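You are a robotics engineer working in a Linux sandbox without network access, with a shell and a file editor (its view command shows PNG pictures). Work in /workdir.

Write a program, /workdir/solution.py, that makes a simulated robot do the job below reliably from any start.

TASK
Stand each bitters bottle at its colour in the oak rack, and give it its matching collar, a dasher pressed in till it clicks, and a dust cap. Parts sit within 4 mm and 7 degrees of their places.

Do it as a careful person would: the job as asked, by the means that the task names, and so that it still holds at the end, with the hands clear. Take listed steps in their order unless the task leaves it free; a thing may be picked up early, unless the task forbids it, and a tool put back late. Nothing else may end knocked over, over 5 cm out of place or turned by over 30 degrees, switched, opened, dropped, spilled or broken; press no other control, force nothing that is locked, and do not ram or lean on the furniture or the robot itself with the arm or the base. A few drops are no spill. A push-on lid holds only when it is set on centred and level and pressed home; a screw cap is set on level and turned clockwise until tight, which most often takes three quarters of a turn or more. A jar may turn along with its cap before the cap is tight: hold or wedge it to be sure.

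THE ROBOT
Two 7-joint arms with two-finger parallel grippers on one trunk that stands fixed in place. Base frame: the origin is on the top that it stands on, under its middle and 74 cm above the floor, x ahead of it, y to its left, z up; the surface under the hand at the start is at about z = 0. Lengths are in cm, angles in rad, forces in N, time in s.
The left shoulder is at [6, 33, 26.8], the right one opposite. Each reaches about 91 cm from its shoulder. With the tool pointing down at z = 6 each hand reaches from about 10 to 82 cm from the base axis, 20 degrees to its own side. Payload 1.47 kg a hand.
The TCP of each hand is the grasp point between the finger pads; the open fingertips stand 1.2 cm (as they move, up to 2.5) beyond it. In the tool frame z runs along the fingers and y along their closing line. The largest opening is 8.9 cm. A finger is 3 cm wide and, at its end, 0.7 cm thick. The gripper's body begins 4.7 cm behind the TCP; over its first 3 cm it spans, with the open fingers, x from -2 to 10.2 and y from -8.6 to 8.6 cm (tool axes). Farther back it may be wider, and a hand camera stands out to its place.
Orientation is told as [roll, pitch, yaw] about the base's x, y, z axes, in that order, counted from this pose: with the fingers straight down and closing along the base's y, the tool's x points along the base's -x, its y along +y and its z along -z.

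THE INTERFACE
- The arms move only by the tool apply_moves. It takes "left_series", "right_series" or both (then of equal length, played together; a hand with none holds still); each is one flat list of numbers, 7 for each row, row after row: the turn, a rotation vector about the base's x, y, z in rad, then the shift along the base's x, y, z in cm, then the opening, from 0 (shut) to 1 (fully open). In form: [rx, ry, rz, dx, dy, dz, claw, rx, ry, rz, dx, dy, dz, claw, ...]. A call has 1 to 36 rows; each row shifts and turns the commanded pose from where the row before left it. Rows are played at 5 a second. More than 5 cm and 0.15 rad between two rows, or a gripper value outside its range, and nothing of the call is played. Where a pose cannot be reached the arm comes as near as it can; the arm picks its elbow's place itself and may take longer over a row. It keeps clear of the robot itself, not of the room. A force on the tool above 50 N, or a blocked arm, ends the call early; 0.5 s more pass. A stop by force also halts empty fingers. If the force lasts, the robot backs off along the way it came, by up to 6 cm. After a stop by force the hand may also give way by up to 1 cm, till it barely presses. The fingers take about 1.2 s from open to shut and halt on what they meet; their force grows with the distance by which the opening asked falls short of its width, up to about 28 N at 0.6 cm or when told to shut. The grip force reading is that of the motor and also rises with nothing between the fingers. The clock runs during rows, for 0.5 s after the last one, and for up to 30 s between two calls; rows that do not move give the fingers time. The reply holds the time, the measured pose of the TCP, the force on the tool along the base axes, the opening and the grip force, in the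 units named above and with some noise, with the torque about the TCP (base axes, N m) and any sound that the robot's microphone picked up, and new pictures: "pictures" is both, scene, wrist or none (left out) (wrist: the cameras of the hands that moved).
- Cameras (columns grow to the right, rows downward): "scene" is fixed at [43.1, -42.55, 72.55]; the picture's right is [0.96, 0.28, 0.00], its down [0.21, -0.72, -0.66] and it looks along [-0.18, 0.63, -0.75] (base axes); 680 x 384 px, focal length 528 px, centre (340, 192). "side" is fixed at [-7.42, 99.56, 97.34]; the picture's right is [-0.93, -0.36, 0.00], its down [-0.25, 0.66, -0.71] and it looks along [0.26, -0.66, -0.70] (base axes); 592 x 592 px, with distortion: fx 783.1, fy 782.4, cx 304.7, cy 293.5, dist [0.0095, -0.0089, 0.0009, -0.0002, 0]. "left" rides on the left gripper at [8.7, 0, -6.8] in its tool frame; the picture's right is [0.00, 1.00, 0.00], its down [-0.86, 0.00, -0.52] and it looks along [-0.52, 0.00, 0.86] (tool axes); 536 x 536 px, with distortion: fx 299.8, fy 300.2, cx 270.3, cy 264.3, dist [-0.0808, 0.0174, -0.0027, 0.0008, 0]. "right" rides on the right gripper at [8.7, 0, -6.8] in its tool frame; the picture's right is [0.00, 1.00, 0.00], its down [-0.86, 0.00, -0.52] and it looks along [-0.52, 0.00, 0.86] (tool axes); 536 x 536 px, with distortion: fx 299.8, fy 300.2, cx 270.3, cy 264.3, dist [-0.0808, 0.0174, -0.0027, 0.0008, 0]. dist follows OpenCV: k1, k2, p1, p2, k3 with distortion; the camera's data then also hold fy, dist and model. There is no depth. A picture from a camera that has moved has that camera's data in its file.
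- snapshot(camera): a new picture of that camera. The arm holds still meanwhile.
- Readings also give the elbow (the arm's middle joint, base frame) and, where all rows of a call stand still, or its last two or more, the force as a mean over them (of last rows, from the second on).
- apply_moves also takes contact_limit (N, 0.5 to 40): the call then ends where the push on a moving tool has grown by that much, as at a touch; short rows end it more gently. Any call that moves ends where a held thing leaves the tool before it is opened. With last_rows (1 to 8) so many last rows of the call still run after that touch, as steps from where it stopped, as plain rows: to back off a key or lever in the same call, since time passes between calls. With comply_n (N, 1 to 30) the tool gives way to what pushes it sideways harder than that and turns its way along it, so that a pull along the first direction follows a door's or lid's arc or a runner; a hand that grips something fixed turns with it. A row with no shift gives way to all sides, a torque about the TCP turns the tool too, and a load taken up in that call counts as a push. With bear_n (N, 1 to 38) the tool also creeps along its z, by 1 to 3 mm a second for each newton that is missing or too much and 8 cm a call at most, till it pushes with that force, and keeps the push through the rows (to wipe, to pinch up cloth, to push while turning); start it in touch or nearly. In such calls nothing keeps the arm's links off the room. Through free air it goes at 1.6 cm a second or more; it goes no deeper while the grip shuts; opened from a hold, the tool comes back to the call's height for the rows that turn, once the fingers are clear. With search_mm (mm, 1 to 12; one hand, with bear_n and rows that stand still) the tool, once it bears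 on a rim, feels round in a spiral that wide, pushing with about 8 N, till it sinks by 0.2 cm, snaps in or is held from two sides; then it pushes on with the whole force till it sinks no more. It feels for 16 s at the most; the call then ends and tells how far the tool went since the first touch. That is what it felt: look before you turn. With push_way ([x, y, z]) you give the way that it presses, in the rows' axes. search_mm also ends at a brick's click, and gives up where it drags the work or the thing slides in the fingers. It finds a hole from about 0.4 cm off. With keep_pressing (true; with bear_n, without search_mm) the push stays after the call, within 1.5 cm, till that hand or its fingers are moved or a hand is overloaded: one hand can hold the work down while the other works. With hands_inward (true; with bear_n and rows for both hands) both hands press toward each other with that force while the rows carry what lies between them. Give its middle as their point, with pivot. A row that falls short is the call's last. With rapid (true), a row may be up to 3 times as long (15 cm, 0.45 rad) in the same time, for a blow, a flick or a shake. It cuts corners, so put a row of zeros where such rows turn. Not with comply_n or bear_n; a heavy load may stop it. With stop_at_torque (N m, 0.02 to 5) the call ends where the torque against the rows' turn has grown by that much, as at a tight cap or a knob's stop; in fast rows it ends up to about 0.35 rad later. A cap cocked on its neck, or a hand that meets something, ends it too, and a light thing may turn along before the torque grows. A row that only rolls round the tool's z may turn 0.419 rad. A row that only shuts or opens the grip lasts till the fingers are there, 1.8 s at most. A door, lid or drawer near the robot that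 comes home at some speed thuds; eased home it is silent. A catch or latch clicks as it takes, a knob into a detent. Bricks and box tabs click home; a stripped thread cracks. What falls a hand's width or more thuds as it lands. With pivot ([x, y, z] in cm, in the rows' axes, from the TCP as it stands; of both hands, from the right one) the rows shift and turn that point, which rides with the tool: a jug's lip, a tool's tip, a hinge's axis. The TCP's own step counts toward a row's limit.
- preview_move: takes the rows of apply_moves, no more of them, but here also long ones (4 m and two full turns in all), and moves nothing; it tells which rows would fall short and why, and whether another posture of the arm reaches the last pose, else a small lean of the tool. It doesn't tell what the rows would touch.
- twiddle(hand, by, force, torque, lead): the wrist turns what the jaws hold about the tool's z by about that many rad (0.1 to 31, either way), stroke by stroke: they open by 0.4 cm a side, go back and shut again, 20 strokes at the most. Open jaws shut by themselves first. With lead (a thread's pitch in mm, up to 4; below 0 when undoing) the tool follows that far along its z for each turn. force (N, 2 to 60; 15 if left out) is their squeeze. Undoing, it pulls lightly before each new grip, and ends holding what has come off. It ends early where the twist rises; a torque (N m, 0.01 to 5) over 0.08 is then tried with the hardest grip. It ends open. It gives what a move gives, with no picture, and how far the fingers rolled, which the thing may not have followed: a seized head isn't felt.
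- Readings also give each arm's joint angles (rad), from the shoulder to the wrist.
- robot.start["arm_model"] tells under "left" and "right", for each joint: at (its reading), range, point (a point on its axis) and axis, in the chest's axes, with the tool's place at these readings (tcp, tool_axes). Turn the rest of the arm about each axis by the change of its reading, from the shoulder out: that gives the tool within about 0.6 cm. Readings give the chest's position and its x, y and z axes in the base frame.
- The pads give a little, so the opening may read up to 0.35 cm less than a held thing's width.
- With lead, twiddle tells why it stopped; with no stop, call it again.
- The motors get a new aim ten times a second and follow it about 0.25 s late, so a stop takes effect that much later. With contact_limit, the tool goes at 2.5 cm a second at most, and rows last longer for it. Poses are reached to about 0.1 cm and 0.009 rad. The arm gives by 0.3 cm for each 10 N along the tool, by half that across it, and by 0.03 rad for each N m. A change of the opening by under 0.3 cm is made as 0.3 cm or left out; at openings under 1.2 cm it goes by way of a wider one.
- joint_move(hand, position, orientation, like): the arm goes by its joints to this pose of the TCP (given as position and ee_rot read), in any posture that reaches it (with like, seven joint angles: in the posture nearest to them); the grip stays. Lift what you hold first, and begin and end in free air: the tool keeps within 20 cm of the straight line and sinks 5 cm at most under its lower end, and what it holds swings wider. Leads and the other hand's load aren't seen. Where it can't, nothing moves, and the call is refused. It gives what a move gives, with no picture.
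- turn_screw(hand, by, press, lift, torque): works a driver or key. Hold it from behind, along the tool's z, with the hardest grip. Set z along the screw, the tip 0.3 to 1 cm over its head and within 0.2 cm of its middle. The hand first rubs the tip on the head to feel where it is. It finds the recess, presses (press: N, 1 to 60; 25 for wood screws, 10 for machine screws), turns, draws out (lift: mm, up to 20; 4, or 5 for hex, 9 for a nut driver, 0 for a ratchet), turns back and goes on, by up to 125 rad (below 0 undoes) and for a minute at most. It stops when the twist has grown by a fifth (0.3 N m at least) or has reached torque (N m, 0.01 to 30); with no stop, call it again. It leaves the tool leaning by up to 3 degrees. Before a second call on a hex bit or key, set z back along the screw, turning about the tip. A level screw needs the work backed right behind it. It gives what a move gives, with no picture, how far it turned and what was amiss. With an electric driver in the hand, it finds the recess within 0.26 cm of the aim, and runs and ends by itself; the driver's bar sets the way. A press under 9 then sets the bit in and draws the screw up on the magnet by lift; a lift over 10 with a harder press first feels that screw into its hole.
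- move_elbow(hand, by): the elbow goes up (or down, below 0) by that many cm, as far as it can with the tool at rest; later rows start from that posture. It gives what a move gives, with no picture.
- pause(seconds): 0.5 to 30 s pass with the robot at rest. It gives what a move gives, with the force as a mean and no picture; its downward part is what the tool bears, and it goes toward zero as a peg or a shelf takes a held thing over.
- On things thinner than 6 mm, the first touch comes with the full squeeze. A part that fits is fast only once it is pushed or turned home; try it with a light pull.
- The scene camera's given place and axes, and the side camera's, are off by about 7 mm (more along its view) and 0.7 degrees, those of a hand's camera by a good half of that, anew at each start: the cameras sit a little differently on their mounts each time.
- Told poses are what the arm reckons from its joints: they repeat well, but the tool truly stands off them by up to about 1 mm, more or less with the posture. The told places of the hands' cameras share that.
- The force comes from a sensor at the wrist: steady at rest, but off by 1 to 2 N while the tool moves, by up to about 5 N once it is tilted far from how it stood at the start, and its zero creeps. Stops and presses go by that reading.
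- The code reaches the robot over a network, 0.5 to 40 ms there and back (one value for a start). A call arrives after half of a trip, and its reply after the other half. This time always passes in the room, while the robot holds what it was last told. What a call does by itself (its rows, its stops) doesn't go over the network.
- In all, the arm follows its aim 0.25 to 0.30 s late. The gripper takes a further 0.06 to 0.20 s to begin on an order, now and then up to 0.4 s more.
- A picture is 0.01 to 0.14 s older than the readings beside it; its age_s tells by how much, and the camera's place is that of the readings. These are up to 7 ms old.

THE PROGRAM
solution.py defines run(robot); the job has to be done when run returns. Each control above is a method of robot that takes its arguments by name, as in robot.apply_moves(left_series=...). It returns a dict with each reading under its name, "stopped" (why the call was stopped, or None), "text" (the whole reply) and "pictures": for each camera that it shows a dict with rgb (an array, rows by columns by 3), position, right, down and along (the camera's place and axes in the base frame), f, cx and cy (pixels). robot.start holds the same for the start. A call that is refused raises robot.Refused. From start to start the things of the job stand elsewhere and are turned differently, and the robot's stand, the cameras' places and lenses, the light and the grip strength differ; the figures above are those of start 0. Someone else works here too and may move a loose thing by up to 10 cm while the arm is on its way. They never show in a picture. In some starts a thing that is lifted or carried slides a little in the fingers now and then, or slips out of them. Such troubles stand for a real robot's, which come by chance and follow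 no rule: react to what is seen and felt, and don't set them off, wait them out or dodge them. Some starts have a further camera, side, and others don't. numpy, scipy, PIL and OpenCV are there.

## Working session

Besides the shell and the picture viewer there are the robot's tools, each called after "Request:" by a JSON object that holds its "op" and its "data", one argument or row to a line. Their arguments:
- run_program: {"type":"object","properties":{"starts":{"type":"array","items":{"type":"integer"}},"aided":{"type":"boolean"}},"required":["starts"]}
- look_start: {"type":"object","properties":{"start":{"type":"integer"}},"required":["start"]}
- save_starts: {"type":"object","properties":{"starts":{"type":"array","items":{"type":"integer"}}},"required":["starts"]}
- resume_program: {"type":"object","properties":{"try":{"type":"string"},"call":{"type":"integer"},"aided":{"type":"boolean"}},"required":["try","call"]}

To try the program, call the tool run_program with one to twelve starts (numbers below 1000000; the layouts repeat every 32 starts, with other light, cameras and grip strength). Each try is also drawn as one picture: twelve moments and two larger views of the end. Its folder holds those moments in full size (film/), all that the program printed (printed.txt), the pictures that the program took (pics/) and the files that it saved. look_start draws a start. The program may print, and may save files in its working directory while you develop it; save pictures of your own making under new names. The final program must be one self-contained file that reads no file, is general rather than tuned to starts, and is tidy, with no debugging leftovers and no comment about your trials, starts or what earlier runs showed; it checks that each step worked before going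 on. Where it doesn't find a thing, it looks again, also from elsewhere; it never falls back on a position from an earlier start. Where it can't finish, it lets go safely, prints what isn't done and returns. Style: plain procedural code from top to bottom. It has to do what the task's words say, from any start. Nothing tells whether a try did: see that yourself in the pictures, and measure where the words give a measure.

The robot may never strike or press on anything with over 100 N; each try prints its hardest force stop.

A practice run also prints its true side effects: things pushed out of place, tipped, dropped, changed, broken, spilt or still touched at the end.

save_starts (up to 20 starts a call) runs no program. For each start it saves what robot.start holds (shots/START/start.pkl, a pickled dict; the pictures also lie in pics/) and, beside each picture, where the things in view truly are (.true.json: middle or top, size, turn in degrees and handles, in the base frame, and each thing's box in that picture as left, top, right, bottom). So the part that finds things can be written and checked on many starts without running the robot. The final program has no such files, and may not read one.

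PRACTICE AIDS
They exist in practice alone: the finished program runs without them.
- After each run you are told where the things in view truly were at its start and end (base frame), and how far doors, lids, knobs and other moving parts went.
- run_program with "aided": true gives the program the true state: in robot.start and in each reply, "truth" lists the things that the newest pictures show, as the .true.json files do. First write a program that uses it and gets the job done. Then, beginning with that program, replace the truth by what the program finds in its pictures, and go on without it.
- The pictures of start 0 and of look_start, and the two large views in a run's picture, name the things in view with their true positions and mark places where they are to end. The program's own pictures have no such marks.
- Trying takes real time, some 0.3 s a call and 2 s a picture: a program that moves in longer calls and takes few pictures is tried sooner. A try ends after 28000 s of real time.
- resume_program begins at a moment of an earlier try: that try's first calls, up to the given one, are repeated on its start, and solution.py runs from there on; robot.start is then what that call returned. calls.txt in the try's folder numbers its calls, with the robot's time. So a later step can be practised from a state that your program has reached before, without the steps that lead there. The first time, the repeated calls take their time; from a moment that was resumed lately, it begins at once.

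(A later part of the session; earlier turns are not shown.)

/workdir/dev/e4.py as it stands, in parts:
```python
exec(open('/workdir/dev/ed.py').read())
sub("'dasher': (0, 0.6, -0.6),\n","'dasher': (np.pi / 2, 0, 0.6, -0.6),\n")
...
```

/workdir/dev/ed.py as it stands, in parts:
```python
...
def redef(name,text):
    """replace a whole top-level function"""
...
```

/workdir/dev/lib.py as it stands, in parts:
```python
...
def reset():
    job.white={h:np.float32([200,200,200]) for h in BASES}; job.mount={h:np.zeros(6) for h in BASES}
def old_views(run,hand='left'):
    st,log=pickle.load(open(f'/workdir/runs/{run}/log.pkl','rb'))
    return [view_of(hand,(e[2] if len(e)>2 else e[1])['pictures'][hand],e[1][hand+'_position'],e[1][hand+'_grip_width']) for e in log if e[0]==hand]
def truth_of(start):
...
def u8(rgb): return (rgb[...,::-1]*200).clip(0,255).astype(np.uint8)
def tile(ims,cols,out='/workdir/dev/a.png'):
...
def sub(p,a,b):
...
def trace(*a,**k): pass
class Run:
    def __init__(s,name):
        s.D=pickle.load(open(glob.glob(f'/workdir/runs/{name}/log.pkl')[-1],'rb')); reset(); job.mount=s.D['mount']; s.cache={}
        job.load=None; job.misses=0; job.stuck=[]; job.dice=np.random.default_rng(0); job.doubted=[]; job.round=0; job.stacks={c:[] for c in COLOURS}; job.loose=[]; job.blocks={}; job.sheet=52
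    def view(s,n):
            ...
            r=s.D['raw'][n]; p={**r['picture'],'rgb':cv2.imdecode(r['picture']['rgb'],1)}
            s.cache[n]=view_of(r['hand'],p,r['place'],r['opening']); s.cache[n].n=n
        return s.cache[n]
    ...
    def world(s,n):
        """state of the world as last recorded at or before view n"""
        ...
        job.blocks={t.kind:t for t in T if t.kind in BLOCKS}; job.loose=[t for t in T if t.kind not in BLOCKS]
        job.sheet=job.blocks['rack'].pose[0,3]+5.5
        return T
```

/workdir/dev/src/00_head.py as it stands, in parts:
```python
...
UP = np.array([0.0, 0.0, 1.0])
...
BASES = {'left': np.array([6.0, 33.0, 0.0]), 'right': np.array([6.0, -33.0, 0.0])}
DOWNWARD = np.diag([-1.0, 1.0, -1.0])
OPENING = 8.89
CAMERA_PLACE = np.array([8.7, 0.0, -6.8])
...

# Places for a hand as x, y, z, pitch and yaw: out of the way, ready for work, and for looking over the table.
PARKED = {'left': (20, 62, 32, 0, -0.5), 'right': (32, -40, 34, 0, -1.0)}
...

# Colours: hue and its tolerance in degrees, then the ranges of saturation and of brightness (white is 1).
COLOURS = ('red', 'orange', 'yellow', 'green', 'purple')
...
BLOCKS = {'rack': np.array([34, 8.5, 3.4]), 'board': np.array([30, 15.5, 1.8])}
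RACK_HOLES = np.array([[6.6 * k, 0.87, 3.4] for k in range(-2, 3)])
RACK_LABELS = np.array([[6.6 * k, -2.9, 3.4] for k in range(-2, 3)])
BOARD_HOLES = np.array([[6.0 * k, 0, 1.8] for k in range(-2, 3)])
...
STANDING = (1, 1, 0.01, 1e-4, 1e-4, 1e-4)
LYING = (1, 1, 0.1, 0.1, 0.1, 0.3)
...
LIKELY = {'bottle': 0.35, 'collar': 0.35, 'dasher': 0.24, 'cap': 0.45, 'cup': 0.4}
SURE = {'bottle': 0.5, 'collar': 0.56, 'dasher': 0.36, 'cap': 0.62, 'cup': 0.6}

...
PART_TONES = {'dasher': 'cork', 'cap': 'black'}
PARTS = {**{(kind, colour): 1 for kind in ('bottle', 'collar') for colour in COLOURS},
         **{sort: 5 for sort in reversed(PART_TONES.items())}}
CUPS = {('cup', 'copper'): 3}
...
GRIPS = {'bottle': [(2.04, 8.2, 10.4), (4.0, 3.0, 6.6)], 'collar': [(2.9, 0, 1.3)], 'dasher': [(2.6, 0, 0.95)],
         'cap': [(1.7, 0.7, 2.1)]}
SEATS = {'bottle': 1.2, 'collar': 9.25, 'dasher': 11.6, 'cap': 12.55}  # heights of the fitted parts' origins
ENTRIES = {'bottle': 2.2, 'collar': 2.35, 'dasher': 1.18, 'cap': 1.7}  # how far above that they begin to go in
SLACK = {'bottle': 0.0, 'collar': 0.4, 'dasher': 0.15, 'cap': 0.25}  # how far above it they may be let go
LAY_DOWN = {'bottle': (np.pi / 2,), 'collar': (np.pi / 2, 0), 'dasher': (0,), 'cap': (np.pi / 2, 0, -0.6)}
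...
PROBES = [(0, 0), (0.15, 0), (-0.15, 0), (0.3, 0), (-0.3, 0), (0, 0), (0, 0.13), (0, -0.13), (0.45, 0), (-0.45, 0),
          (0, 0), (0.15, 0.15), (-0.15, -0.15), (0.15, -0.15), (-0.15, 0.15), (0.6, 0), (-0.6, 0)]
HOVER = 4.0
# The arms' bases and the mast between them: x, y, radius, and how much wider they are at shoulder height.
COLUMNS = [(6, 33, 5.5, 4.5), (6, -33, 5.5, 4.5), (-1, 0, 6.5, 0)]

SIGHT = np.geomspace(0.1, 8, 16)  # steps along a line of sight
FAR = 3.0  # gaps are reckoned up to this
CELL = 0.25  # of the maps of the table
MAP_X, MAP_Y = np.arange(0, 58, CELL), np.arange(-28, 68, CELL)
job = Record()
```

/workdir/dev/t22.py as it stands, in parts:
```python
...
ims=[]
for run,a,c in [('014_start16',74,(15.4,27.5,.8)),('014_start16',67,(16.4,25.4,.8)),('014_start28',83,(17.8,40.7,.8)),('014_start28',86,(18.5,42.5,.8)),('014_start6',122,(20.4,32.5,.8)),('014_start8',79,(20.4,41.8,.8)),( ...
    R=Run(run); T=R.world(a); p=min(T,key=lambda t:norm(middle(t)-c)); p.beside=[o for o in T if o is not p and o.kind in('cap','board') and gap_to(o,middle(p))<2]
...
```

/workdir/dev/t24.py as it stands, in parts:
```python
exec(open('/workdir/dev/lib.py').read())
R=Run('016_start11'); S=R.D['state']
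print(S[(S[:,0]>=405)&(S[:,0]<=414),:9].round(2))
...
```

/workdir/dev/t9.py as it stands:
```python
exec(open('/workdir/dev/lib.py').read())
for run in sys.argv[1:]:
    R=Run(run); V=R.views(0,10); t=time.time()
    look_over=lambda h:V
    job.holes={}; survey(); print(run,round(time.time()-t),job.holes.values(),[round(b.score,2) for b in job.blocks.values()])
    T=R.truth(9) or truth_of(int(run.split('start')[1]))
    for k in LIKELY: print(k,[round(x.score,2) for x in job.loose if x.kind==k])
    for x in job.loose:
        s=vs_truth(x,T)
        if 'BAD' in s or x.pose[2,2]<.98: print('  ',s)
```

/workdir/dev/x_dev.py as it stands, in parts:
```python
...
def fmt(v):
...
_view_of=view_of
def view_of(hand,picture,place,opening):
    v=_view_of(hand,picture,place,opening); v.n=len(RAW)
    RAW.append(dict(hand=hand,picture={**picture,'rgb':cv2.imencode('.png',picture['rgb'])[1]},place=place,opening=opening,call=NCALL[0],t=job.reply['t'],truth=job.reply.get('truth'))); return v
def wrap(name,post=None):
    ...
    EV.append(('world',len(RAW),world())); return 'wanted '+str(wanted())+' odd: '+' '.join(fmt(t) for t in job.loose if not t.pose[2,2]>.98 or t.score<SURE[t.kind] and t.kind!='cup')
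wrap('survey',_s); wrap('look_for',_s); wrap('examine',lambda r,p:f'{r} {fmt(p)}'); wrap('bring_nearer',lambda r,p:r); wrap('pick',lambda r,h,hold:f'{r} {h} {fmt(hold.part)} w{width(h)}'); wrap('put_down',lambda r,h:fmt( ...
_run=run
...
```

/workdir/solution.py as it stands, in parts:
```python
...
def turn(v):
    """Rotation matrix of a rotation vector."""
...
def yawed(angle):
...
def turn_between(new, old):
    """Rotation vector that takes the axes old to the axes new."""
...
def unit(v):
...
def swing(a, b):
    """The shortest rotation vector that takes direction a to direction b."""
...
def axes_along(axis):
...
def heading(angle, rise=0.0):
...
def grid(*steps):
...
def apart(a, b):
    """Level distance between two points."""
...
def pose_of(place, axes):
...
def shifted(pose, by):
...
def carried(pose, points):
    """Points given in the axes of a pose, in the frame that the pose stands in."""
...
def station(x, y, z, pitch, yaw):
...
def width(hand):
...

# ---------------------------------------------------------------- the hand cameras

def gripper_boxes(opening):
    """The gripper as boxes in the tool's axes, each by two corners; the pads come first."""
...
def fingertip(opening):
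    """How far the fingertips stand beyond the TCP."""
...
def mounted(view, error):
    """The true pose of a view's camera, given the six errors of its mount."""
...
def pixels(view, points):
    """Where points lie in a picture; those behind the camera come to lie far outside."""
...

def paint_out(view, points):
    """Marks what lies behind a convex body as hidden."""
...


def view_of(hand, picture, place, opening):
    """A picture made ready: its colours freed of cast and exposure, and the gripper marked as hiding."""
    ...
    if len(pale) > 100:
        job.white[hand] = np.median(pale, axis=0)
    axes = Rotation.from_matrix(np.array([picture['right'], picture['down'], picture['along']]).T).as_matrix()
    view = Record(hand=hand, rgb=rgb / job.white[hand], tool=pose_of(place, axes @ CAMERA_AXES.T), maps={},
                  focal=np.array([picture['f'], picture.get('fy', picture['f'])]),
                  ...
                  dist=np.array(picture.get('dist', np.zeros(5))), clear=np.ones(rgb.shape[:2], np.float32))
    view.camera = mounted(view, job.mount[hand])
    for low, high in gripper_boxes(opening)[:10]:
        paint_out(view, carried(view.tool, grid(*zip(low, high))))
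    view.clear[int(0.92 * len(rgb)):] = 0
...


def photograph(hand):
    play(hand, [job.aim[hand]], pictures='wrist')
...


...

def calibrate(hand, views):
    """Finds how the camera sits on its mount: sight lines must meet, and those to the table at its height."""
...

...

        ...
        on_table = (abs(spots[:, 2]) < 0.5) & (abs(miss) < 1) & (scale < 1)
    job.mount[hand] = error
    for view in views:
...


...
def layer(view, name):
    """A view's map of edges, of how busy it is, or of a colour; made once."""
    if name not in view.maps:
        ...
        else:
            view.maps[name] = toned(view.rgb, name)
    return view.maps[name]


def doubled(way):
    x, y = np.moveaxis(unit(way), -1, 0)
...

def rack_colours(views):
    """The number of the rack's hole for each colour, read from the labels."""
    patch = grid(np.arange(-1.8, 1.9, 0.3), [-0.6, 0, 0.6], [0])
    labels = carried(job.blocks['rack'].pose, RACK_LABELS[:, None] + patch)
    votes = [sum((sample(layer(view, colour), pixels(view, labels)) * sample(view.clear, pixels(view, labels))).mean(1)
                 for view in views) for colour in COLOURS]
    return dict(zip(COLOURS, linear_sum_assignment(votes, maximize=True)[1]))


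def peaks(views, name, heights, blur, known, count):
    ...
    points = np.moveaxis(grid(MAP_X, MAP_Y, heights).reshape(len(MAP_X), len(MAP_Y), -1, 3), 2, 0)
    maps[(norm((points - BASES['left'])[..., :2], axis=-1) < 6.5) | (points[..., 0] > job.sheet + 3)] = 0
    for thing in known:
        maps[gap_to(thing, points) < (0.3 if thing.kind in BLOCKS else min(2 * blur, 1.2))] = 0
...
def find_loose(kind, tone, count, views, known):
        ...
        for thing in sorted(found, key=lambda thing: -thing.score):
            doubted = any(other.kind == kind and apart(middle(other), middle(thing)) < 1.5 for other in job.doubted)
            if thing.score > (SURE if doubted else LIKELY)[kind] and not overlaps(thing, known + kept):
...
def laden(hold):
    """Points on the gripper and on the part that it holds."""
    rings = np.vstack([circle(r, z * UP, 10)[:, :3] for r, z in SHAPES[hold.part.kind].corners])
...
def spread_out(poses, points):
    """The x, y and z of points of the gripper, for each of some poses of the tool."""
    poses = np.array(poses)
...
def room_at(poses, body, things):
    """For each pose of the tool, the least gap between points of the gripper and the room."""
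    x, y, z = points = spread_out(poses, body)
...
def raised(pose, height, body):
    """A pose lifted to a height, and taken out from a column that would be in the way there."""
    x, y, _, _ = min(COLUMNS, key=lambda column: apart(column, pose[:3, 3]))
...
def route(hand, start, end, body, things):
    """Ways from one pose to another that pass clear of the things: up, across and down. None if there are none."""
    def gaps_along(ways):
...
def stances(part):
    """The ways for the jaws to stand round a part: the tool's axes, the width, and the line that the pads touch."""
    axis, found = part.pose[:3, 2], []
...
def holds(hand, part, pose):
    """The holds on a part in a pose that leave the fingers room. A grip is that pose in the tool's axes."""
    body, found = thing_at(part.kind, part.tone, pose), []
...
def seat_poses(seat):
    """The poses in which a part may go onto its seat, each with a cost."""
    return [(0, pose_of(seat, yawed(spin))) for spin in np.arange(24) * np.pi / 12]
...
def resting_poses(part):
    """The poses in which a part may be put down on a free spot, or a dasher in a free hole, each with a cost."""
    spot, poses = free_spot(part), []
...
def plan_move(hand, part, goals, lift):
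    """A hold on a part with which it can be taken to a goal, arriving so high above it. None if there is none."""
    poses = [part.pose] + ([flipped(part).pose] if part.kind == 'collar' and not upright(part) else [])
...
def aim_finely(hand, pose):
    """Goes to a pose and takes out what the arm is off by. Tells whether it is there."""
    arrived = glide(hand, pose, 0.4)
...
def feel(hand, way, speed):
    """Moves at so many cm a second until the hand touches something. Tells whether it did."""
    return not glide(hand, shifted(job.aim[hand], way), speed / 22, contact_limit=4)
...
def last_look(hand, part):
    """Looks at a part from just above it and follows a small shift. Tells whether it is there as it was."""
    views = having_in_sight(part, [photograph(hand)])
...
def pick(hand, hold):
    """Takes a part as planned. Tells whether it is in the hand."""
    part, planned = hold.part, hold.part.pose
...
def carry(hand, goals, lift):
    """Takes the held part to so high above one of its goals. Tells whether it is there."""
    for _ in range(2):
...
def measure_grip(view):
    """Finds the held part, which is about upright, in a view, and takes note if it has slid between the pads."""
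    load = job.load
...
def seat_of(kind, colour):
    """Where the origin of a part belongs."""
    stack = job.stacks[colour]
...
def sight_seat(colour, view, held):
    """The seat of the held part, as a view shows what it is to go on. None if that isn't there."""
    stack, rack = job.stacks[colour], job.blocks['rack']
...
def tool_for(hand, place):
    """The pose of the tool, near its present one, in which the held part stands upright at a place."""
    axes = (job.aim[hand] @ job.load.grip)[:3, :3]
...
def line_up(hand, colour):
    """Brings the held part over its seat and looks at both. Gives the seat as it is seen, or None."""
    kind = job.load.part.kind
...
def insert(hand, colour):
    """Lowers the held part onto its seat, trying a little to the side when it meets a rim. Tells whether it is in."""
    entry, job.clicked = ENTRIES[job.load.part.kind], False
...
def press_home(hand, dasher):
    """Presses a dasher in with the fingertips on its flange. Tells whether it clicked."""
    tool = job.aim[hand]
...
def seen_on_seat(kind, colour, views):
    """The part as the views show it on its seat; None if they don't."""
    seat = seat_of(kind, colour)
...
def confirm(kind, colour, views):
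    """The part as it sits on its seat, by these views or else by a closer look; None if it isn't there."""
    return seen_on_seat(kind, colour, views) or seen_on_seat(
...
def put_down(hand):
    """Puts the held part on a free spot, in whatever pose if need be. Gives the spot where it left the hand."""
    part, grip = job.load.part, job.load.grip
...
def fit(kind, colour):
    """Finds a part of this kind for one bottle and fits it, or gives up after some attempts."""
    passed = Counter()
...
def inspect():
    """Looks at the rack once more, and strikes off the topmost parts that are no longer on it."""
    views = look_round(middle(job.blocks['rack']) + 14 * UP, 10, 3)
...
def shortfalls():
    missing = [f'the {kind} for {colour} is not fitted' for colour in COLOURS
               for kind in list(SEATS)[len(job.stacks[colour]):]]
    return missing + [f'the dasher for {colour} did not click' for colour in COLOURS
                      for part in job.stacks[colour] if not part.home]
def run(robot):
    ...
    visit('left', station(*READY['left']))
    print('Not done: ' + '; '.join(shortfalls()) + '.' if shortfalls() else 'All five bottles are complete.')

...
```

```bash
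cd /workdir/dev; cp -r src src_v3; 
cat > src/20_motion.py <<'EOF'
# ---------------------------------------------------------------- moving the hand


def reading(name):
    return job.reply[f'{job.hand}_{name}']


def told_pose():
    return pose_of(reading('position'), Rotation.from_euler('xyz', reading('ee_rot')).as_matrix() @ DOWNWARD)


def use(hand):
    """Makes a hand the one that moves."""
    job.hand, job.base = hand, BASES[hand]
    job.aim, job.claw = told_pose(), 1.0


def round_base(pose):
    """A pose as the arm has it: bearing, radius, height, two angles of lean, and the spin of the wrist."""
    x, y, z = pose[:3, 3] - job.base
    bearing = np.arctan2(y, x)
    axes = yawed(-bearing) @ pose[:3, :3] @ DOWNWARD
    lean = swing(UP, axes[:, 2])
    level = turn(-lean) @ axes
    return np.array([bearing, np.hypot(x, y), z, *lean[:2], np.arctan2(-level[1, 0], level[0, 0]) % (2 * np.pi)])


def line(start, end):
    """The straight way between two poses, as a function of 0 to 1."""
    spin, shift = turn_between(end[:3, :3], start[:3, :3]), end[:3, 3] - start[:3, 3]
    return lambda t: pose_of(start[:3, 3] + t * shift, turn(t * spin) @ start[:3, :3])


def arc(start, end):
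    """The way between two poses round the arm's base. The tool straightens up between two different leans."""
    first, last = round_base(start), round_base(end)
    if not 0.6 < first[5] < 2 * np.pi - 0.6 and np.allclose(start[:3, :3], job.aim[:3, :3], atol=0.02):
        wrist = reading('joint angles')[6] * np.sign(job.base[1])
        first[5] += 2 * np.pi * np.round((np.pi - wrist - first[5]) / (2 * np.pi))

    def pose_at(t):
        bearing, radius, z, lean_x, lean_y, spin = first + t * (last - first)
        if norm(last[3:5] - first[3:5]) > 0.5:
            lean_x, lean_y = abs(2 * t - 1) * (first if t < 0.5 else last)[3:5]
        axes = yawed(bearing) @ turn([lean_x, lean_y, 0]) @ yawed(-spin) @ DOWNWARD
        return pose_of(job.base + radius * heading(bearing) + z * UP, axes)
    return pose_at


def rows_through(start, poses):
    return np.array([[*turn_between(b[:3, :3], a[:3, :3]), *(b[:3, 3] - a[:3, 3])]
                     for a, b in zip([start] + poses, poses)])


def length(way):
    """How many rows a way takes at full speed."""
    rows = rows_through(way(0), [way(t) for t in np.arange(1, 9) / 8])
    return 8 * max(norm(rows[:, :3], axis=1).max() / 0.135, norm(rows[:, 3:], axis=1).max() / 4.4)


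def paced(way, speed):
    """The poses of a way, one for each row, with a gentle start and stop."""
    count = int(length(way) / speed) + 3
    steps = np.minimum(1, np.minimum(np.arange(1, count + 1), np.arange(count, 0, -1)) / 2.5)
    return [way(t) for t in np.cumsum(steps) / steps.sum()]


def series(poses):
    rows = rows_through(job.aim, poses)
    return {job.hand + '_series': np.c_[rows, np.full(len(rows), job.claw)].ravel().tolist()}


def play(poses, **options):
    """Sends the hand through poses. Tells whether it came to the last one."""
    for first in range(0, len(poses), 36):
        batch = poses[first:first + 36]
        try:
            job.reply = job.robot.apply_moves(**series(batch), **options)
        except job.robot.Refused:
            return False
        job.aim = batch[-1]
        job.clicked |= any(text.startswith('heard') and ('snap' in text or 'click' in text)
                           for text in job.reply['text'].splitlines())
        if job.reply['stopped'] or norm(told_pose()[:3, 3] - batch[-1][:3, 3]) > 0.6:
            job.aim = told_pose()
            return False
    return True


def follow(ways, speed=1.0, **options):
    return play([pose for way in ways if length(way) > 1e-3 for pose in paced(way, speed)] + [ways[-1](1)], **options)


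def glide(pose, speed=0.5, **options):
    return follow([line(job.aim, pose)], speed, **options)


def set_jaws(opening):
    job.claw = float(np.clip(opening / OPENING, 0, 1))
    play([job.aim] * 2)


def in_reach(ways):
    """Asks the robot whether the hand can follow these ways from where it is."""
    shares = [max(1, round(min(length(way) / 2.5, 34 / len(ways)))) for way in ways]
    poses = [way(step / count) for way, count in zip(ways, shares) for step in range(1, count + 1)]
    try:
        return job.hand + ' hand would fall short' not in job.robot.preview_move(**series(poses[:36]))
    except job.robot.Refused:
        return False


EOF
cat > src/50_plan.py <<'EOF'
# ---------------------------------------------------------------- planning ways and holds


@lru_cache(None)
def skin(opening, boxes=16):
    """Points on the first so many boxes of the gripper; a fourth number tells how much room each needs besides."""
    points = []
    for number, (low, high) in enumerate(gripper_boxes(opening)[:boxes]):
        step, room = (0.5, 0) if number < 4 else (1.0, 0.2) if number < 10 else (1.5, 0.6)
        box = grid(*[np.linspace(a, b, int(np.ceil((b - a) / step)) + 1) for a, b in zip(low, high)])
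        box = box[((box == low) | (box == high)).any(1)]
        points.append(np.c_[box, np.full(len(box), room)])
    return np.vstack(points)


def laden(hold):
    """Points on the gripper and on the part that it holds."""
    rings = np.vstack([circle(r, z * UP, 10)[:, :3] for r, z in SHAPES[hold.part.kind].corners])
    return np.vstack([skin(hold.size), np.c_[carried(hold.grip, rings), np.zeros(len(rings))]])


def everything(but=None):
    things = [*job.blocks.values(), *job.loose, *(part for stack in job.stacks.values() for part in stack)]
    return [thing for thing in things if thing is not but]


def spread_out(poses, points):
    """The x, y and z of points of the gripper, for each of some poses of the tool."""
    poses = np.array(poses)
    return np.moveaxis(points[:, :3] @ poses[:, :3, :3].transpose(0, 2, 1) + poses[:, None, :3, 3], -1, 0)


def column_gap(x, y, z):
    bulge = np.clip((z - 18) / 6, 0, 1)
    return np.min([np.hypot(x - px, y - py) - radius - wider * bulge for px, py, radius, wider in COLUMNS], axis=0)


def room_at(poses, body, things):
    """For each pose of the tool, the least gap between points of the gripper and the room."""
    x, y, z = points = spread_out(poses, body)
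    sheet, next_door = (job.sheet + 0.575 * z - x) * 0.867, np.maximum(y - job.fence, z - TALLEST)
    gaps = np.min([z, sheet, next_door, column_gap(x, y, z)], axis=0)
    for thing in things:
        (cx, cy, cz), reach = middle(thing), SHAPES[thing.kind].radius + FAR
        near = (abs(x - cx) < reach) & (abs(y - cy) < reach) & (z < cz + min(reach, 8.5))
        if near.any():
            gaps[near] = np.minimum(gaps[near], gap_to(thing, points[:, near].T))
    return np.minimum((gaps - body[:, 3]).min(1), FAR)


def cramp(tools):
    """For poses of the tool, the cost of being near a column, which the robot shuns by about 2 cm."""
    short = np.maximum(0, 3 - column_gap(*spread_out(tools, skin(3.0, 14)[::5])).min(1))
    return np.where(short < 2, short ** 2, np.inf)


def strain(pose):
    """How awkward a pose is for the arm: zero when easy, infinite when plainly out of reach."""
    bearing, _, _, lean_x, lean_y, spin = round_base(pose)
    along = pose[:3, 2]
    outward = unit(heading(bearing) - (heading(bearing) @ along) * along)
    wrist = pose[:3, 3] - 24.7 * along - 7.6 * outward - job.base - 26.8 * UP
    span, free = norm(wrist), norm([wrist[0], wrist[1], max(0, wrist[2])])
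    if free < 11.5 or span > 63.5 or abs(spin - np.pi) > np.pi - 0.35:
        return np.inf
    return (0.25 * max(0, 18 - free) + 0.15 * max(0, span - 58) + 0.6 * max(0, abs(spin - np.pi) - 2)
            + 0.5 * abs(lean_x) + 0.8 * np.hypot(lean_x, lean_y))


def whim():
    """A chance cost that grows with each miss, so that a failed plan isn't simply made again."""
    return job.misses * job.dice.random() / 2


def raised(pose, height, body):
    """A pose lifted to a height, and taken out from a column that would be in the way there."""
    x, y, _, _ = min(COLUMNS, key=lambda column: apart(column, pose[:3, 3]))
    rise, out = max(0, height - pose[2, 3]), unit([pose[0, 3] - x, pose[1, 3] - y, 0])
    poses = [shifted(pose, rise * (UP + slope * out)) for slope in (0, 0.15, 0.3, 0.5)]
    return poses[np.argmax(np.minimum(column_gap(*spread_out(poses, body)).min(1), 4.5))]


def route(start, end, body, things):
    """Ways from one pose to another that pass clear of the things: up, across and down. None if there are none."""
    def gaps_along(ways):
        return room_at([way(t) for way in ways for t in np.linspace(0, 1, int(1.5 * length(way)) + 8)], body, things)

    bearing, _, _, _, _, spin = (round_base(start) + round_base(end)) / 2
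    aside = pose_of(job.base + 33 * heading(bearing) + 27 * UP, yawed(bearing - spin) @ DOWNWARD)
    lowest = TALLEST - 1 - min((body[:, :3] @ pose[2, :3]).min() for pose in (start, end))
    for height, stops in [(height, []) for height in np.arange(lowest, 34, 2.5)] + [(22, [aside]), (28, [aside])]:
        corners = [raised(start, height, body), *stops, raised(end, height, body)]
        across = [arc(a, b) for a, b in zip(corners, corners[1:])]
        gaps = gaps_along(across)
        if gaps.min() > 1.5 or (height > 20 and gaps.min() > min(gaps[0], gaps[-1], 1.0) - 0.1):
            slopes = [gaps_along([line(low, high)]) for low, high in ((start, corners[0]), (end, corners[-1]))
                      if apart(low[:3, 3], high[:3, 3]) > 0]
            if all(gaps.min() > min(gaps[0], 0.8) - 0.15 for gaps in slopes):
                return [line(start, corners[0]), *across, line(corners[-1], end)]
    return None


def backed(pose, distance):
    return shifted(pose, -distance * pose[:3, 2])


def tool_axes(closing, along):
    return np.array([np.cross(closing, along), closing, along]).T


def stances(part):
    """The ways for the jaws to stand round a part: the tool's axes, the width, and the line that the pads touch."""
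    axis, found = part.pose[:3, 2], []
    level = job.blocks['board'].pose[:3, 0] if upright(part) else unit(np.cross(axis, UP))
    for size, low, high in GRIPS[part.kind]:
        for roll, slant in grid(np.arange(24) * np.pi / 12, np.arange(-12, 12) * np.pi / 12):
            closing = turn(roll * axis) @ level
            found.append((tool_axes(closing, turn(slant * closing) @ -axis), size, np.linspace(low, high, 12)))
    if part.kind in ('collar', 'cap') and not upright(part):
        centre = SHAPES[part.kind].middle[2]
        for side, slant in grid([-1, 1], np.arange(-4, 5) * np.pi / 12):
            along = turn(slant * axis) @ np.cross(axis, level)
            found.append((tool_axes(side * axis, along * np.sign(-along[2])), 2 * centre, np.full(12, centre)))
    return [(axes, size, touch) for axes, size, touch in found if axes[2, 2] < -0.45 and abs(axes[2, 1]) < 0.55]


def holds(part, pose):
    """The holds on a part in a pose that leave the fingers room. A grip is that pose in the tool's axes."""
    body, found = thing_at(part.kind, part.tone, pose), []
    others = [thing for thing in everything(but=part)
              if norm(middle(thing) - middle(part)) < SHAPES[thing.kind].radius + 9]
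    aside, depth = grid(np.arange(-5, 6) * 0.35, [-0.2, 0.05, 0.22, 0.4, 0.7, 1.0]).T[..., None]
    for axes, size, touch in stances(body):
        centre, axis, spread = carried(pose, touch.mean() * UP), pose[:3, 2] @ axes, touch - touch.mean()
        places = centre - aside * axes[:, 0] + (depth - fingertip(size)) * axes[:, 2]
        tools, slant = np.array([pose_of(place, axes) for place in places]), np.arccos(-axis[2].clip(-1, 1))
        on_pad = (abs(spread * axis[0] + aside) < 1.42) & (spread * axis[2] < depth)
        cover = on_pad.mean(1) * (np.ptp(touch) or np.minimum(depth[:, 0] + 0.2, 1.8 - abs(aside[:, 0])))
        costs = (strain(tools[len(tools) // 2]) + cramp(tools) + 0.4 * abs(aside[:, 0]) + (size > 3) + whim()
                 + 1.2 * np.maximum(0, 1.3 - cover) + 0.3 * slant + 2 * np.clip(slant - 0.85, 0, 0.5))
        usable = (cover > 0.5) & np.isfinite(costs)
        if usable.any():
            tools, costs = tools[usable], costs[usable]
            shut = gap_to(body, skin(size + 0.5, 4)[:, :3] @ axes.T + tools[:, None, :3, 3]).min(1) > 0.1
            for spare, dearer in ((1.4, 0), (0.6, 0.5)):
                gaps = np.minimum(room_at(tools, skin(size + spare, 4), others), room_at(tools, skin(size, 4), others))
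                found += [Record(part=part, tool=tool, grip=inv(tool) @ pose, size=size, opening=size + spare,
                                 stance=axes.tobytes(), cost=cost + dearer + 2.5 * max(0, 0.3 - gap))
                          for tool, cost, gap, good in zip(tools, costs, gaps, shut) if good and gap > 0.1]
    return found


def seat_poses(seat):
    """The poses in which a part may go onto its seat, each with a cost."""
    return [(0, pose_of(seat, yawed(spin))) for spin in np.arange(24) * np.pi / 12]


def free_spot(part):
    spots = grid(np.arange(20, 39, 2), np.arange(job.fence + 12, 30, 2), [1])
    rings = spots[:, None] + np.vstack([circle(radius, 0, 16)[:, :3] for radius in (2.5, 5, 7.5)])
    crowding = sum((gap_to(thing, rings) < 1) @ np.repeat([9, 3, 1], 16) for thing in everything(but=part))
    return spots[np.argmin(crowding + 0.3 * norm(spots - [31, 10, 0], axis=1))]


def resting_poses(part):
    """The poses in which a part may be put down on a free spot, or a dasher in a free hole, each with a cost."""
    spot, poses = free_spot(part), []
    for cost, rise in enumerate(LAY_DOWN[part.kind]):
        for bearing, roll in grid(np.arange(1 if rise > 1.5 else 8) * np.pi / 4, np.arange(24) * np.pi / 12):
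            axes = axes_along(heading(bearing, rise)) @ yawed(roll)
            x, y, _ = spot - axes @ SHAPES[part.kind].middle
            facing_away = 1 - axes[:, 2] @ unit(spot - job.base)
            poses.append((0.5 * (cost + facing_away), pose_of([x, y, depth_of(part.kind, rise)], axes)))
    for hole in carried(job.blocks['board'].pose, BOARD_HOLES) if part.kind == 'dasher' else ():
        if all(gap_to(thing, hole + 0.5 * UP) > 2 for thing in job.loose if thing is not part):
            poses += seat_poses(hole)
    return poses


def endings(hold, goals, room):
    """The poses of the tool that bring a held part to a goal and leave the gripper so much room, best first."""
    tools, spin = [(cost, pose @ inv(hold.grip)) for cost, pose in goals], round_base(hold.tool)[5]
    tools = [(cost + strain(tool) + 0.1 * abs(round_base(tool)[5] - spin), tool)
             for cost, tool in tools if tool[2, 2] < -0.2 and abs(tool[2, 1]) < 0.3]
    tools = sorted([entry for entry in tools if entry[0] < np.inf], key=lambda entry: entry[0])[:24]
    if not tools:
        return []
    poses, others = [shifted(tool, SLACK[hold.part.kind] * UP) for _, tool in tools], everything(but=hold.part)
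    gaps = np.minimum(room_at(poses, skin(hold.size), others), room_at(poses, skin(hold.opening), others))
    order = np.argsort([cost for cost, _ in tools] + np.maximum(0, 0.6 - gaps))
    return [tools[k][1] for k in order if gaps[k] > room]


def plan_move(part, goals, lift):
    """A hold on a part with which it can be taken to a goal, arriving so high above it. None if there is none."""
    poses = [part.pose] + ([flipped(part).pose] if part.kind == 'collar' and not upright(part) else [])
    tries, asked, others = Counter(), 0, everything(but=part)
    for hold in sorted((hold for pose in poses for hold in holds(part, pose)), key=lambda hold: hold.cost):
        tries[hold.stance] += 1
        if tries[hold.stance] > 20 or asked > 60:
            continue
        approach = [backed(hold.tool, distance) for distance in (HOVER, 2.5, 1, 0)]
        ends = room_at(approach, skin(hold.opening), others).min() > 0.1 and endings(hold, goals, 0.1)
        if not ends:
            continue
        tries[hold.stance], asked = 99, asked + 1
        hold.there = route(job.aim, approach[0], skin(hold.opening), everything())
        if not hold.there or not in_reach(hold.there + [line(approach[0], backed(hold.tool, -0.3))]):
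            continue
        for end in ends[:4]:
            back = route(hold.tool, shifted(end, lift * UP), laden(hold), others)
            if back and in_reach([*hold.there, line(approach[0], hold.tool), *back[:-1],
                                  line(back[-1](0), shifted(end, -2 * UP))]):
                hold.up = back[0](1)[:3, 3] - hold.tool[:3, 3]
                return hold
    return None


def drags(part):
    """Poses in which the shut fingertips rest on a part, each with a way to draw it into the open; best first."""
    top = np.r_[middle(part)[:2], part.pose[2, 3] + depth_of(part.kind, -np.arcsin(part.pose[2, 2].clip(-1, 1)))]
    rim, others, found = carried(part.pose, SHAPES[part.kind].edges[:, :3]) + 0.1 * UP, everything(but=part), []
    ways = circle(3, 0, 12)[:, :3]
    gains = [sum(min(gap_to(other, rim + way / 2).min(), 1.8) for other in others)
             + min(column_gap(*(rim + way / 2).T).min(), 7) / 2 for way in ways]
    for lean, yaw in grid([0, -0.5, 0.5, -0.8, 0.8], np.arange(24) * np.pi / 12):
        axes = yawed(yaw) @ turn([lean, 0, 0]) @ DOWNWARD
        tool = pose_of(top - axes @ [0, 0.75 * np.sign(lean), fingertip(0)], axes)
        for way, gain in zip(ways, gains) if strain(tool) < np.inf else ():
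            poses = [backed(tool, HOVER), tool, shifted(tool, way / 2), shifted(tool, way)]
            cost = strain(tool) + cramp(poses).max() - 2 * gain - abs(way @ axes[:, 0]) / 2 + whim()
            if cost < np.inf and room_at(poses, skin(0), others).min() > 0.05:
                found.append((cost, tool, way))
    return [(tool, way) for _, tool, way in sorted(found, key=lambda entry: entry[0])]


EOF
cat > src/60_look.py <<'EOF'
# ---------------------------------------------------------------- getting about and looking


def go_to(pose, speed=1.0, onward=()):
    """Takes the hand and its load over the things to a pose, if it could go onward from there. Tells if it is there."""
    ways = route(job.aim, pose, laden(job.load) if job.load else skin(reading('grip_width')), everything())
    if not ways or not in_reach(ways + [line(a, b) for a, b in zip([pose, *onward], onward)]):
        return False
    return follow(ways, speed)


def unwind(swung=0.7):
    """Brings the arm back to its usual posture, high over the table, if its elbow or wrist has swung so far."""
    joints, (x, y, z, _, yaw) = reading('joint angles'), READY
    if max(abs(joints[2]), abs(joints[4])) < swung:
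        return
    if not go_to(station(*READY)):
        glide(raised(job.aim, z, skin(OPENING)))
    try:
        job.reply = job.robot.joint_move(hand=job.hand, position=[x, y, z], orientation=[0, 0, yaw], like=POSTURE)
    except job.robot.Refused:
        return
    job.aim = told_pose()


def visit(pose):
    """Goes to a pose, if need be by way of the arm's usual posture. Tells whether the hand is there."""
    if go_to(pose):
        return True
    unwind(0)
    return go_to(pose)


def look_over():
    """Pictures of the whole table, each time from somewhat different places. The first ones calibrate the camera."""
    unwind()
    aside = min(job.looks, 1) * np.array([*(3 * heading(2.4 * job.looks))[:2], 2, -0.1, 0])
    views = [photograph() for place in SURVEY if visit(station(*(place + aside)))]
    job.looks += 1
    job.calibrated = job.calibrated or calibrate(views)
    return views


def look_round(spot, distance, count, past=(), along=np.zeros(3)):
    """Pictures of a spot from several sides and past some things, with the fingertips about so far from it."""
    unwind(1.2)
    body, options, views, sides = skin(reading('grip_width')), [], [], []
    for pitch, yaw in grid([-0.45, -0.2, 0.1, 0.4], np.arange(16) * np.pi / 8):
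        tool = backed(station(*spot, pitch, yaw), distance + 1.5)
        side = unit(carried(tool, CAMERA_PLACE) - spot)
        sight = spot + np.sign(side @ along) * along + np.outer(np.arange(1, 12, 0.5), side)
        hidden = any(gap_to(thing, sight).min() < 0.2 for thing in past)
        options.append((strain(tool) + cramp([tool])[0] + 6 * hidden - 2 * abs(side @ along), side, tool))
    options = [option for option in options if option[0] < np.inf and room_at(option[2:], body, everything()) > 1.5]
    for _ in range(min(15, len(options))):
        options.sort(key=lambda option: option[0] + sum(4 * max(0, option[1] @ side - 0.2) for side in sides))
        _, side, tool = options.pop(0)
        if len(views) < count and go_to(tool):
            views.append(photograph())
            sides.append(side)
    return views


def having_in_sight(thing, views):
    """The views that should show a loose thing, past the other things."""
    others = everything(but=thing)
    thing.beside = neighbours(middle(thing), others)
    return showing(views, middle(thing), 6, [other for other in others if other.kind != 'cap'])


def still_there(thing, views):
    """Whether a loose thing is about where it was, as far as the views can tell."""
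    views = having_in_sight(thing, views)
    if len(views) < 2 or thing.kind == 'cup':
        return True
    return sharpen(slide(thing, views, 0.4), views).score > LIKELY[thing.kind]


def forget(thing):
    job.loose = [other for other in job.loose if other is not thing]


def at_hand(things, sort):
    """The things of a kind and colour, without those that the hand can't get at for now."""
    return [thing for thing in things if (thing.kind, thing.tone) == sort and id(thing) not in map(id, job.stuck)]


def take_stock(views, stock):
    """Strikes off the loose things that the views no longer show, and finds those of the stock that are missing."""
    job.loose = [thing for thing in job.loose if still_there(thing, views)]
    for (kind, tone), count in stock.items():
        count -= len(at_hand(everything(), (kind, tone)))
        if kind == 'dasher' and count > 0:
            standing = [dasher for dasher in find_standing_dashers(views) if not overlaps(dasher, job.loose)]
            job.loose += standing[:count]
            count -= len(standing)
        if count > 0:
            job.loose += find_loose(kind, tone, count, views, everything())


def restack(colour, spot):
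    for part in job.stacks[colour]:
        part.pose = pose_of([spot[0], spot[1], SEATS[part.kind]], np.eye(3))


def survey():
    """Looks over the whole table and brings all that is known about it up to date."""
    views = look_over()
    for kind in BLOCKS:
        before, found = job.blocks.get(kind), find_block(kind, views)
        if before is None or found.score > 1.5 * agreement(before, views)[0]:
            job.blocks[kind] = found
            for colour in [colour for colour in COLOURS if job.stacks[colour] and kind == 'rack']:
                restack(colour, carried(found.pose @ inv(before.pose), job.stacks[colour][0].pose[:3, 3]))
    if not job.holes:
        job.sheet, job.fence = job.blocks['rack'].pose[:2, 3] + BOUNDS
    if not any(job.stacks.values()):
        job.holes = rack_colours(views)
    take_stock(views, {**PARTS, **CUPS})


def look_for(spot):
    """Searches round a spot for the parts that are missing."""
    views = look_round(np.array([spot[0], spot[1], 2.0]), 17, 4)
    if len(views) > 1:
        take_stock(views, PARTS)


def loose_parts(sort):
    """The loose parts of a sort. While none is known, the table is searched: as a whole, then corner by corner."""
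    if not at_hand(job.loose, sort):
        survey()
    for spot in CORNERS:
        if not at_hand(job.loose, sort):
            look_for(spot)
    return at_hand(job.loose, sort)


def examine(part):
    """Looks closely at a part, unless it plainly stands the right way up. Tells whether it is there."""
    if part.views or (part.pose[2, 2] > 0.98 and part.score > SURE[part.kind]):
        return True
    others = everything(but=part)
    part.views = views = look_round(middle(part), 5, 3, others, part.pose[:3, 2] * (part.kind == 'cap'))
    if not views:
        return part.score > SURE[part.kind]
    part.beside = neighbours(middle(part), others)
    same = righted(sharpen(slide(twin(part), views, 0.4), views), views)
    other = settle(part.kind, part.tone, middle(part), views, 0.6, others)
    best = other if other.score > same.score + 0.04 else same
    part.pose, part.score = best.pose, best.score
    return part.score > LIKELY[part.kind] + 0.07 * (job.round == 0)


EOF
cat > src/70_job.py <<'EOF'
# ---------------------------------------------------------------- handling the parts


def aim_finely(pose):
    """Goes to a pose and takes out what the arm is off by. Tells whether it is there."""
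    arrived = glide(pose, 0.4)
    for _ in range(2):
        shift, spin = pose[:3, 3] - told_pose()[:3, 3], turn_between(pose[:3, :3], told_pose()[:3, :3])
        if arrived and (norm(shift) > 0.04 or norm(spin) > 0.012):
            arrived = play([pose_of(job.aim[:3, 3] + 0.8 * shift, turn(0.8 * spin) @ job.aim[:3, :3])])
    return arrived


def feel(way, speed):
    """Moves at so many cm a second until the hand touches something. Tells whether it did."""
    return not glide(shifted(job.aim, way), speed / 22, contact_limit=4)


def holding():
    return abs(reading('grip_width') - job.load.size) < 0.35


def load_pose():
    return told_pose() @ job.load.grip


def last_look(part):
    """Looks at a part from just above it and follows a small shift. Tells whether it is there as it was."""
    views = having_in_sight(part, [photograph()])
    if not views:
        return True
    trace('last', target=slide(twin(part), views, 0.4), view=views[0], was=part.pose)
    if slide(twin(part), views, 0.4).score < LIKELY[part.kind] * (1 - 0.06 * job.misses):
        return False
    part.pose = locate(part, views + part.views, STANDING if upright(part) else LYING, 0.4, np.eye(3)[:2]).pose
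    return part.kind != 'cap' or right_way(part, views + part.views) > -0.3


def pick(hold):
    """Takes a part as planned. Tells whether it is in the hand."""
    part, planned = hold.part, hold.part.pose
    set_jaws(hold.opening)
    if follow(hold.there) and last_look(part):
        tool = part.pose @ inv(planned) @ hold.tool
        if aim_finely(backed(tool, 2.8)) and not feel(2.8 * tool[:3, 2], 2.0):
            set_jaws(0)
            off = carried(inv(told_pose()), tool[:3, 3])
            hold.grip, job.load = shifted(hold.grip, off * [1, 0, 1]), hold
            if reading('grip_width') < 0.3:
                job.doubted.append(part)
        if not (job.load and holding() and glide(shifted(job.aim, hold.up), 0.3) and holding()):
            let_go(hold)
    forget(part)
    job.stuck = []
    return job.load is not None


def let_go(hold):
    """Opens the jaws and draws the hand back. Gives the spot where the part was."""
    spot, job.load = (told_pose() @ hold.grip)[:3, 3], None
    set_jaws(hold.opening)
    glide(backed(job.aim, HOVER + 1))
    return spot


def carry(goals, lift):
    """Takes the held part to so high above one of its goals. Tells whether it is there."""
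    for _ in range(2):
        for end in endings(job.load, goals, -0.05)[:8]:
            if go_to(shifted(end, lift * UP), 0.7, [shifted(end, -2 * UP)]) or not holding():
                return holding()
        unwind(0)
    return False


def measure_grip(view):
    """Finds the held part, which is about upright, in a view, and takes note if it has slid between the pads."""
    load, closing = job.load, view.tool[:3, 1]
    was = thing_at(load.part.kind, load.part.tone, view.tool @ load.grip)
    axes = tool_axes(closing, unit(UP - closing[2] * closing))
    held = locate(was, [view], (0.05, 0.02, 0.3, 0.005, 0.03, 0.005), 1.5, axes.T[2:], axes)
    trace('grip', held=held, view=view, was=was.pose)
    moved = (middle(held) - middle(was)) @ axes
    if abs(moved[0]) > 0.11 or abs(moved[2]) > 0.2 or norm(held.pose[:3, 2] - was.pose[:3, 2]) > 0.055:
        load.grip = inv(view.tool) @ held.pose
    return held


def seat_of(kind, colour):
    """Where the origin of a part belongs."""
    stack = job.stacks[colour]
    x, y, _ = stack[0].pose[:3, 3] if stack else carried(job.blocks['rack'].pose, RACK_HOLES[job.holes[colour]])
    return np.array([x, y, SEATS[kind]])


def sight_seat(colour, view, held):
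    """The seat of the held part, as a view shows what it is to go on. None if that isn't there."""
    stack, rack = job.stacks[colour], job.blocks['rack']
    base = rack if not stack else stack[-1] if held.kind == 'cap' else stack[0]
    seen = thing_at(base.kind, base.tone, base.pose, [held] + [thing for thing in [rack] + stack if thing is not base])
    seen = locate(seen, [view], (0.12, 0.12, 0.08, 1e-4, 1e-4, 1e-4 if stack else 0.005), 0.6, np.eye(3)[:2])
    trace('seat', target=seen, view=view, was=base.pose)
    good = seen.score > (0.28 if stack else 0.18) * (1 - 0.08 * job.misses)
    return carried(seen.pose @ inv(base.pose), seat_of(held.kind, colour)) if good else None


def tool_for(place):
    """The pose of the tool, near its present one, in which the held part stands upright at a place."""
    axes = (job.aim @ job.load.grip)[:3, :3]
    return pose_of(place, turn(swing(axes[:, 2], UP)) @ axes) @ inv(job.load.grip)


def line_up(colour):
    """Brings the held part over its seat and looks at both. Gives the seat as it is seen, or None."""
    kind = job.load.part.kind
    seat, lift = seat_of(kind, colour), ENTRIES[kind] + HOVER
    for _ in range(3):
        if apart(load_pose()[:3, 3], seat) < 1 and load_pose()[2, 2] > 0.995:
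            glide(tool_for(seat + lift * UP))
        elif not carry(seat_poses(seat), lift):
            return None
        view, grip = photograph(), job.load.grip
        if not holding():
            return None
        held = measure_grip(view)
        if norm(job.load.grip[:3, 2] - grip[:3, 2]) < 0.1:
            return sight_seat(colour, view, held)
    return None


def insert(colour):
    """Lowers the held part onto its seat, trying a little to the side when it meets a rim. Tells whether it is in."""
    entry, job.clicked = ENTRIES[job.load.part.kind], False
    for number, (along, across) in enumerate(PROBES):
        if along == across == 0:
            seat = line_up(colour)
        closing = unit(job.aim[:3, 1] * [1, 1, 0])
        aside = along * np.cross(closing, UP) + across * closing
        if seat is None or not aim_finely(tool_for(seat + aside + (entry + 0.7) * UP)):
            return False
        touched = feel(-(entry + 1.4) * UP, 0.9)
        height = load_pose()[2, 3] - seat[2]
        trace('probe', kind=job.load.part.kind, number=number, height=height, touched=touched)
        if not holding() or job.clicked or (touched and height < 0.45 * entry):
            return holding()
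        glide(shifted(job.aim, (entry + 0.7 - height) * UP), 0.3)
    return False


def press_home(dasher):
    """Presses a dasher in with the fingertips on its flange. Tells whether it clicked."""
    axes = turn(swing(job.aim[:3, 2], -UP)) @ job.aim[:3, :3]
    over, job.clicked = pose_of(dasher.pose[:3, 3] + (1.55 + fingertip(1.2)) * UP, axes), False
    if not visit(shifted(over, 3 * UP)):
        return False
    set_jaws(1.25)
    if aim_finely(over):
        free = np.array(reading('force'))
        for _ in range(16 if feel(-1.5 * UP, 0.9) else 0):
            force = reading('force') - free
            if not job.clicked and force[2] < 40:
                play([shifted(job.aim, [0.02 * force[0], 0.02 * force[1], -0.22])])
                trace('push', force=force)
    trace('press', clicked=job.clicked, at=told_pose()[:3, 3] - over[:3, 3])
    glide(shifted(over, HOVER * UP), 0.3)
    return job.clicked


def seen_on_seat(kind, colour, views):
    """The part as the views show it on its seat; None if they don't."""
    seat = seat_of(kind, colour)
    beside = [job.blocks['rack']] + [other for other in job.stacks[colour] if other.kind != kind]
    part = thing_at(kind, PART_TONES.get(kind, colour), pose_of(seat, np.eye(3)), beside)
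    part = locate(part, views, (0.15, 0.15, 0.05 if kind == 'bottle' else 0.2, 0.01, 0.01, 1e-4), 0.3, np.eye(3)[:2])
    if views: trace('sits', target=part, view=views[0], was=pose_of(seat, np.eye(3)))
    return part if part.score > SEATED[kind] and norm(part.pose[:3, 3] - seat) < 0.45 else None


def confirm(kind, colour, views):
    """The part as it sits on its seat, by these views or else by a closer look; None if it isn't there."""
    above = np.r_[seat_of(kind, colour)[:2], 15]
    return seen_on_seat(kind, colour, views) or seen_on_seat(kind, colour, look_round(above, 4, 3))


def adopt(kind, colour, views):
    """Counts a part as fitted if it is seen on its seat, and presses it home if it is a dasher. Tells if it is."""
    clicked, seat, part = job.clicked, seat_of(kind, colour), confirm(kind, colour, views)
    if part:
        job.stacks[colour].append(part)
        restack(colour, seat if kind in ('collar', 'cap') else part.pose[:3, 3])
        part.home = kind != 'dasher' or clicked or any(press_home(part) for _ in range(3))
    return part is not None


def put_down():
    """Puts the held part on a free spot, in whatever pose if need be. Gives the spot where it left the hand."""
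    part, grip = job.load.part, job.load.grip
    anyhow = [(0, station(*free_spot(part) + 11 * UP, 0, yaw) @ grip) for yaw in np.arange(12) * np.pi / 6]
    if carry(resting_poses(part), 2) or (holding() and carry(anyhow, 2)) or holding():
        feel(-job.aim[2, 3] * UP, 1.0)
    return let_go(job.load)


def nudge(part):
    """Draws a part a little way into the open, with the shut fingertips on its top. Tells whether it could try."""
    set_jaws(0)
    for tool, way in drags(part)[:30]:
        if go_to(backed(tool, HOVER), onward=[tool, shifted(tool, way)]):
            trace('nudge', z=tool[:3, 2], x=tool[:3, 0], way=way)
            if aim_finely(shifted(tool, 0.6 * UP)) and feel(-UP, 0.9):
                play([shifted(job.aim, -0.08 * UP)])
                glide(shifted(job.aim, way), 0.06)
            glide(backed(job.aim, HOVER), 0.3)
            return True
    return False


def bring_nearer(part):
    """Moves a part to where it is easier to take. Tells whether there was a way to try."""
    hold, spot = plan_move(part, resting_poses(part), 2), middle(part)
    if hold and pick(hold):
        spot = put_down()
    elif not hold and (part.kind == 'bottle' or not nudge(part)):
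        return False
    forget(part)
    look_for(spot)
    return True


def place(colour):
    """Fits the held part and checks that it sits. Tells whether it does."""
    kind = job.load.part.kind
    kept = not insert(colour) and holding()
    spot = put_down() if kept else let_go(job.load)
    if apart(spot, seat_of(kind, colour)) < 3 and adopt(kind, colour, [photograph()]):
        return True
    if kept:
        survey()
    else:
        look_for(spot)
    return False


def fit(kind, colour):
    """Finds a part of this kind for one bottle and fits it, or gives up after some attempts."""
    passed, job.clicked = Counter(), False
    if job.round and adopt(kind, colour, []):
        return
    for job.misses in range(10):
        parts = loose_parts((kind, PART_TONES.get(kind, colour)))
        if not parts:
            return
        part = min(parts, key=lambda part: (passed[id(part)], part.pose[2, 2] < 0.98, -part.score))
        passed[id(part)] += 1
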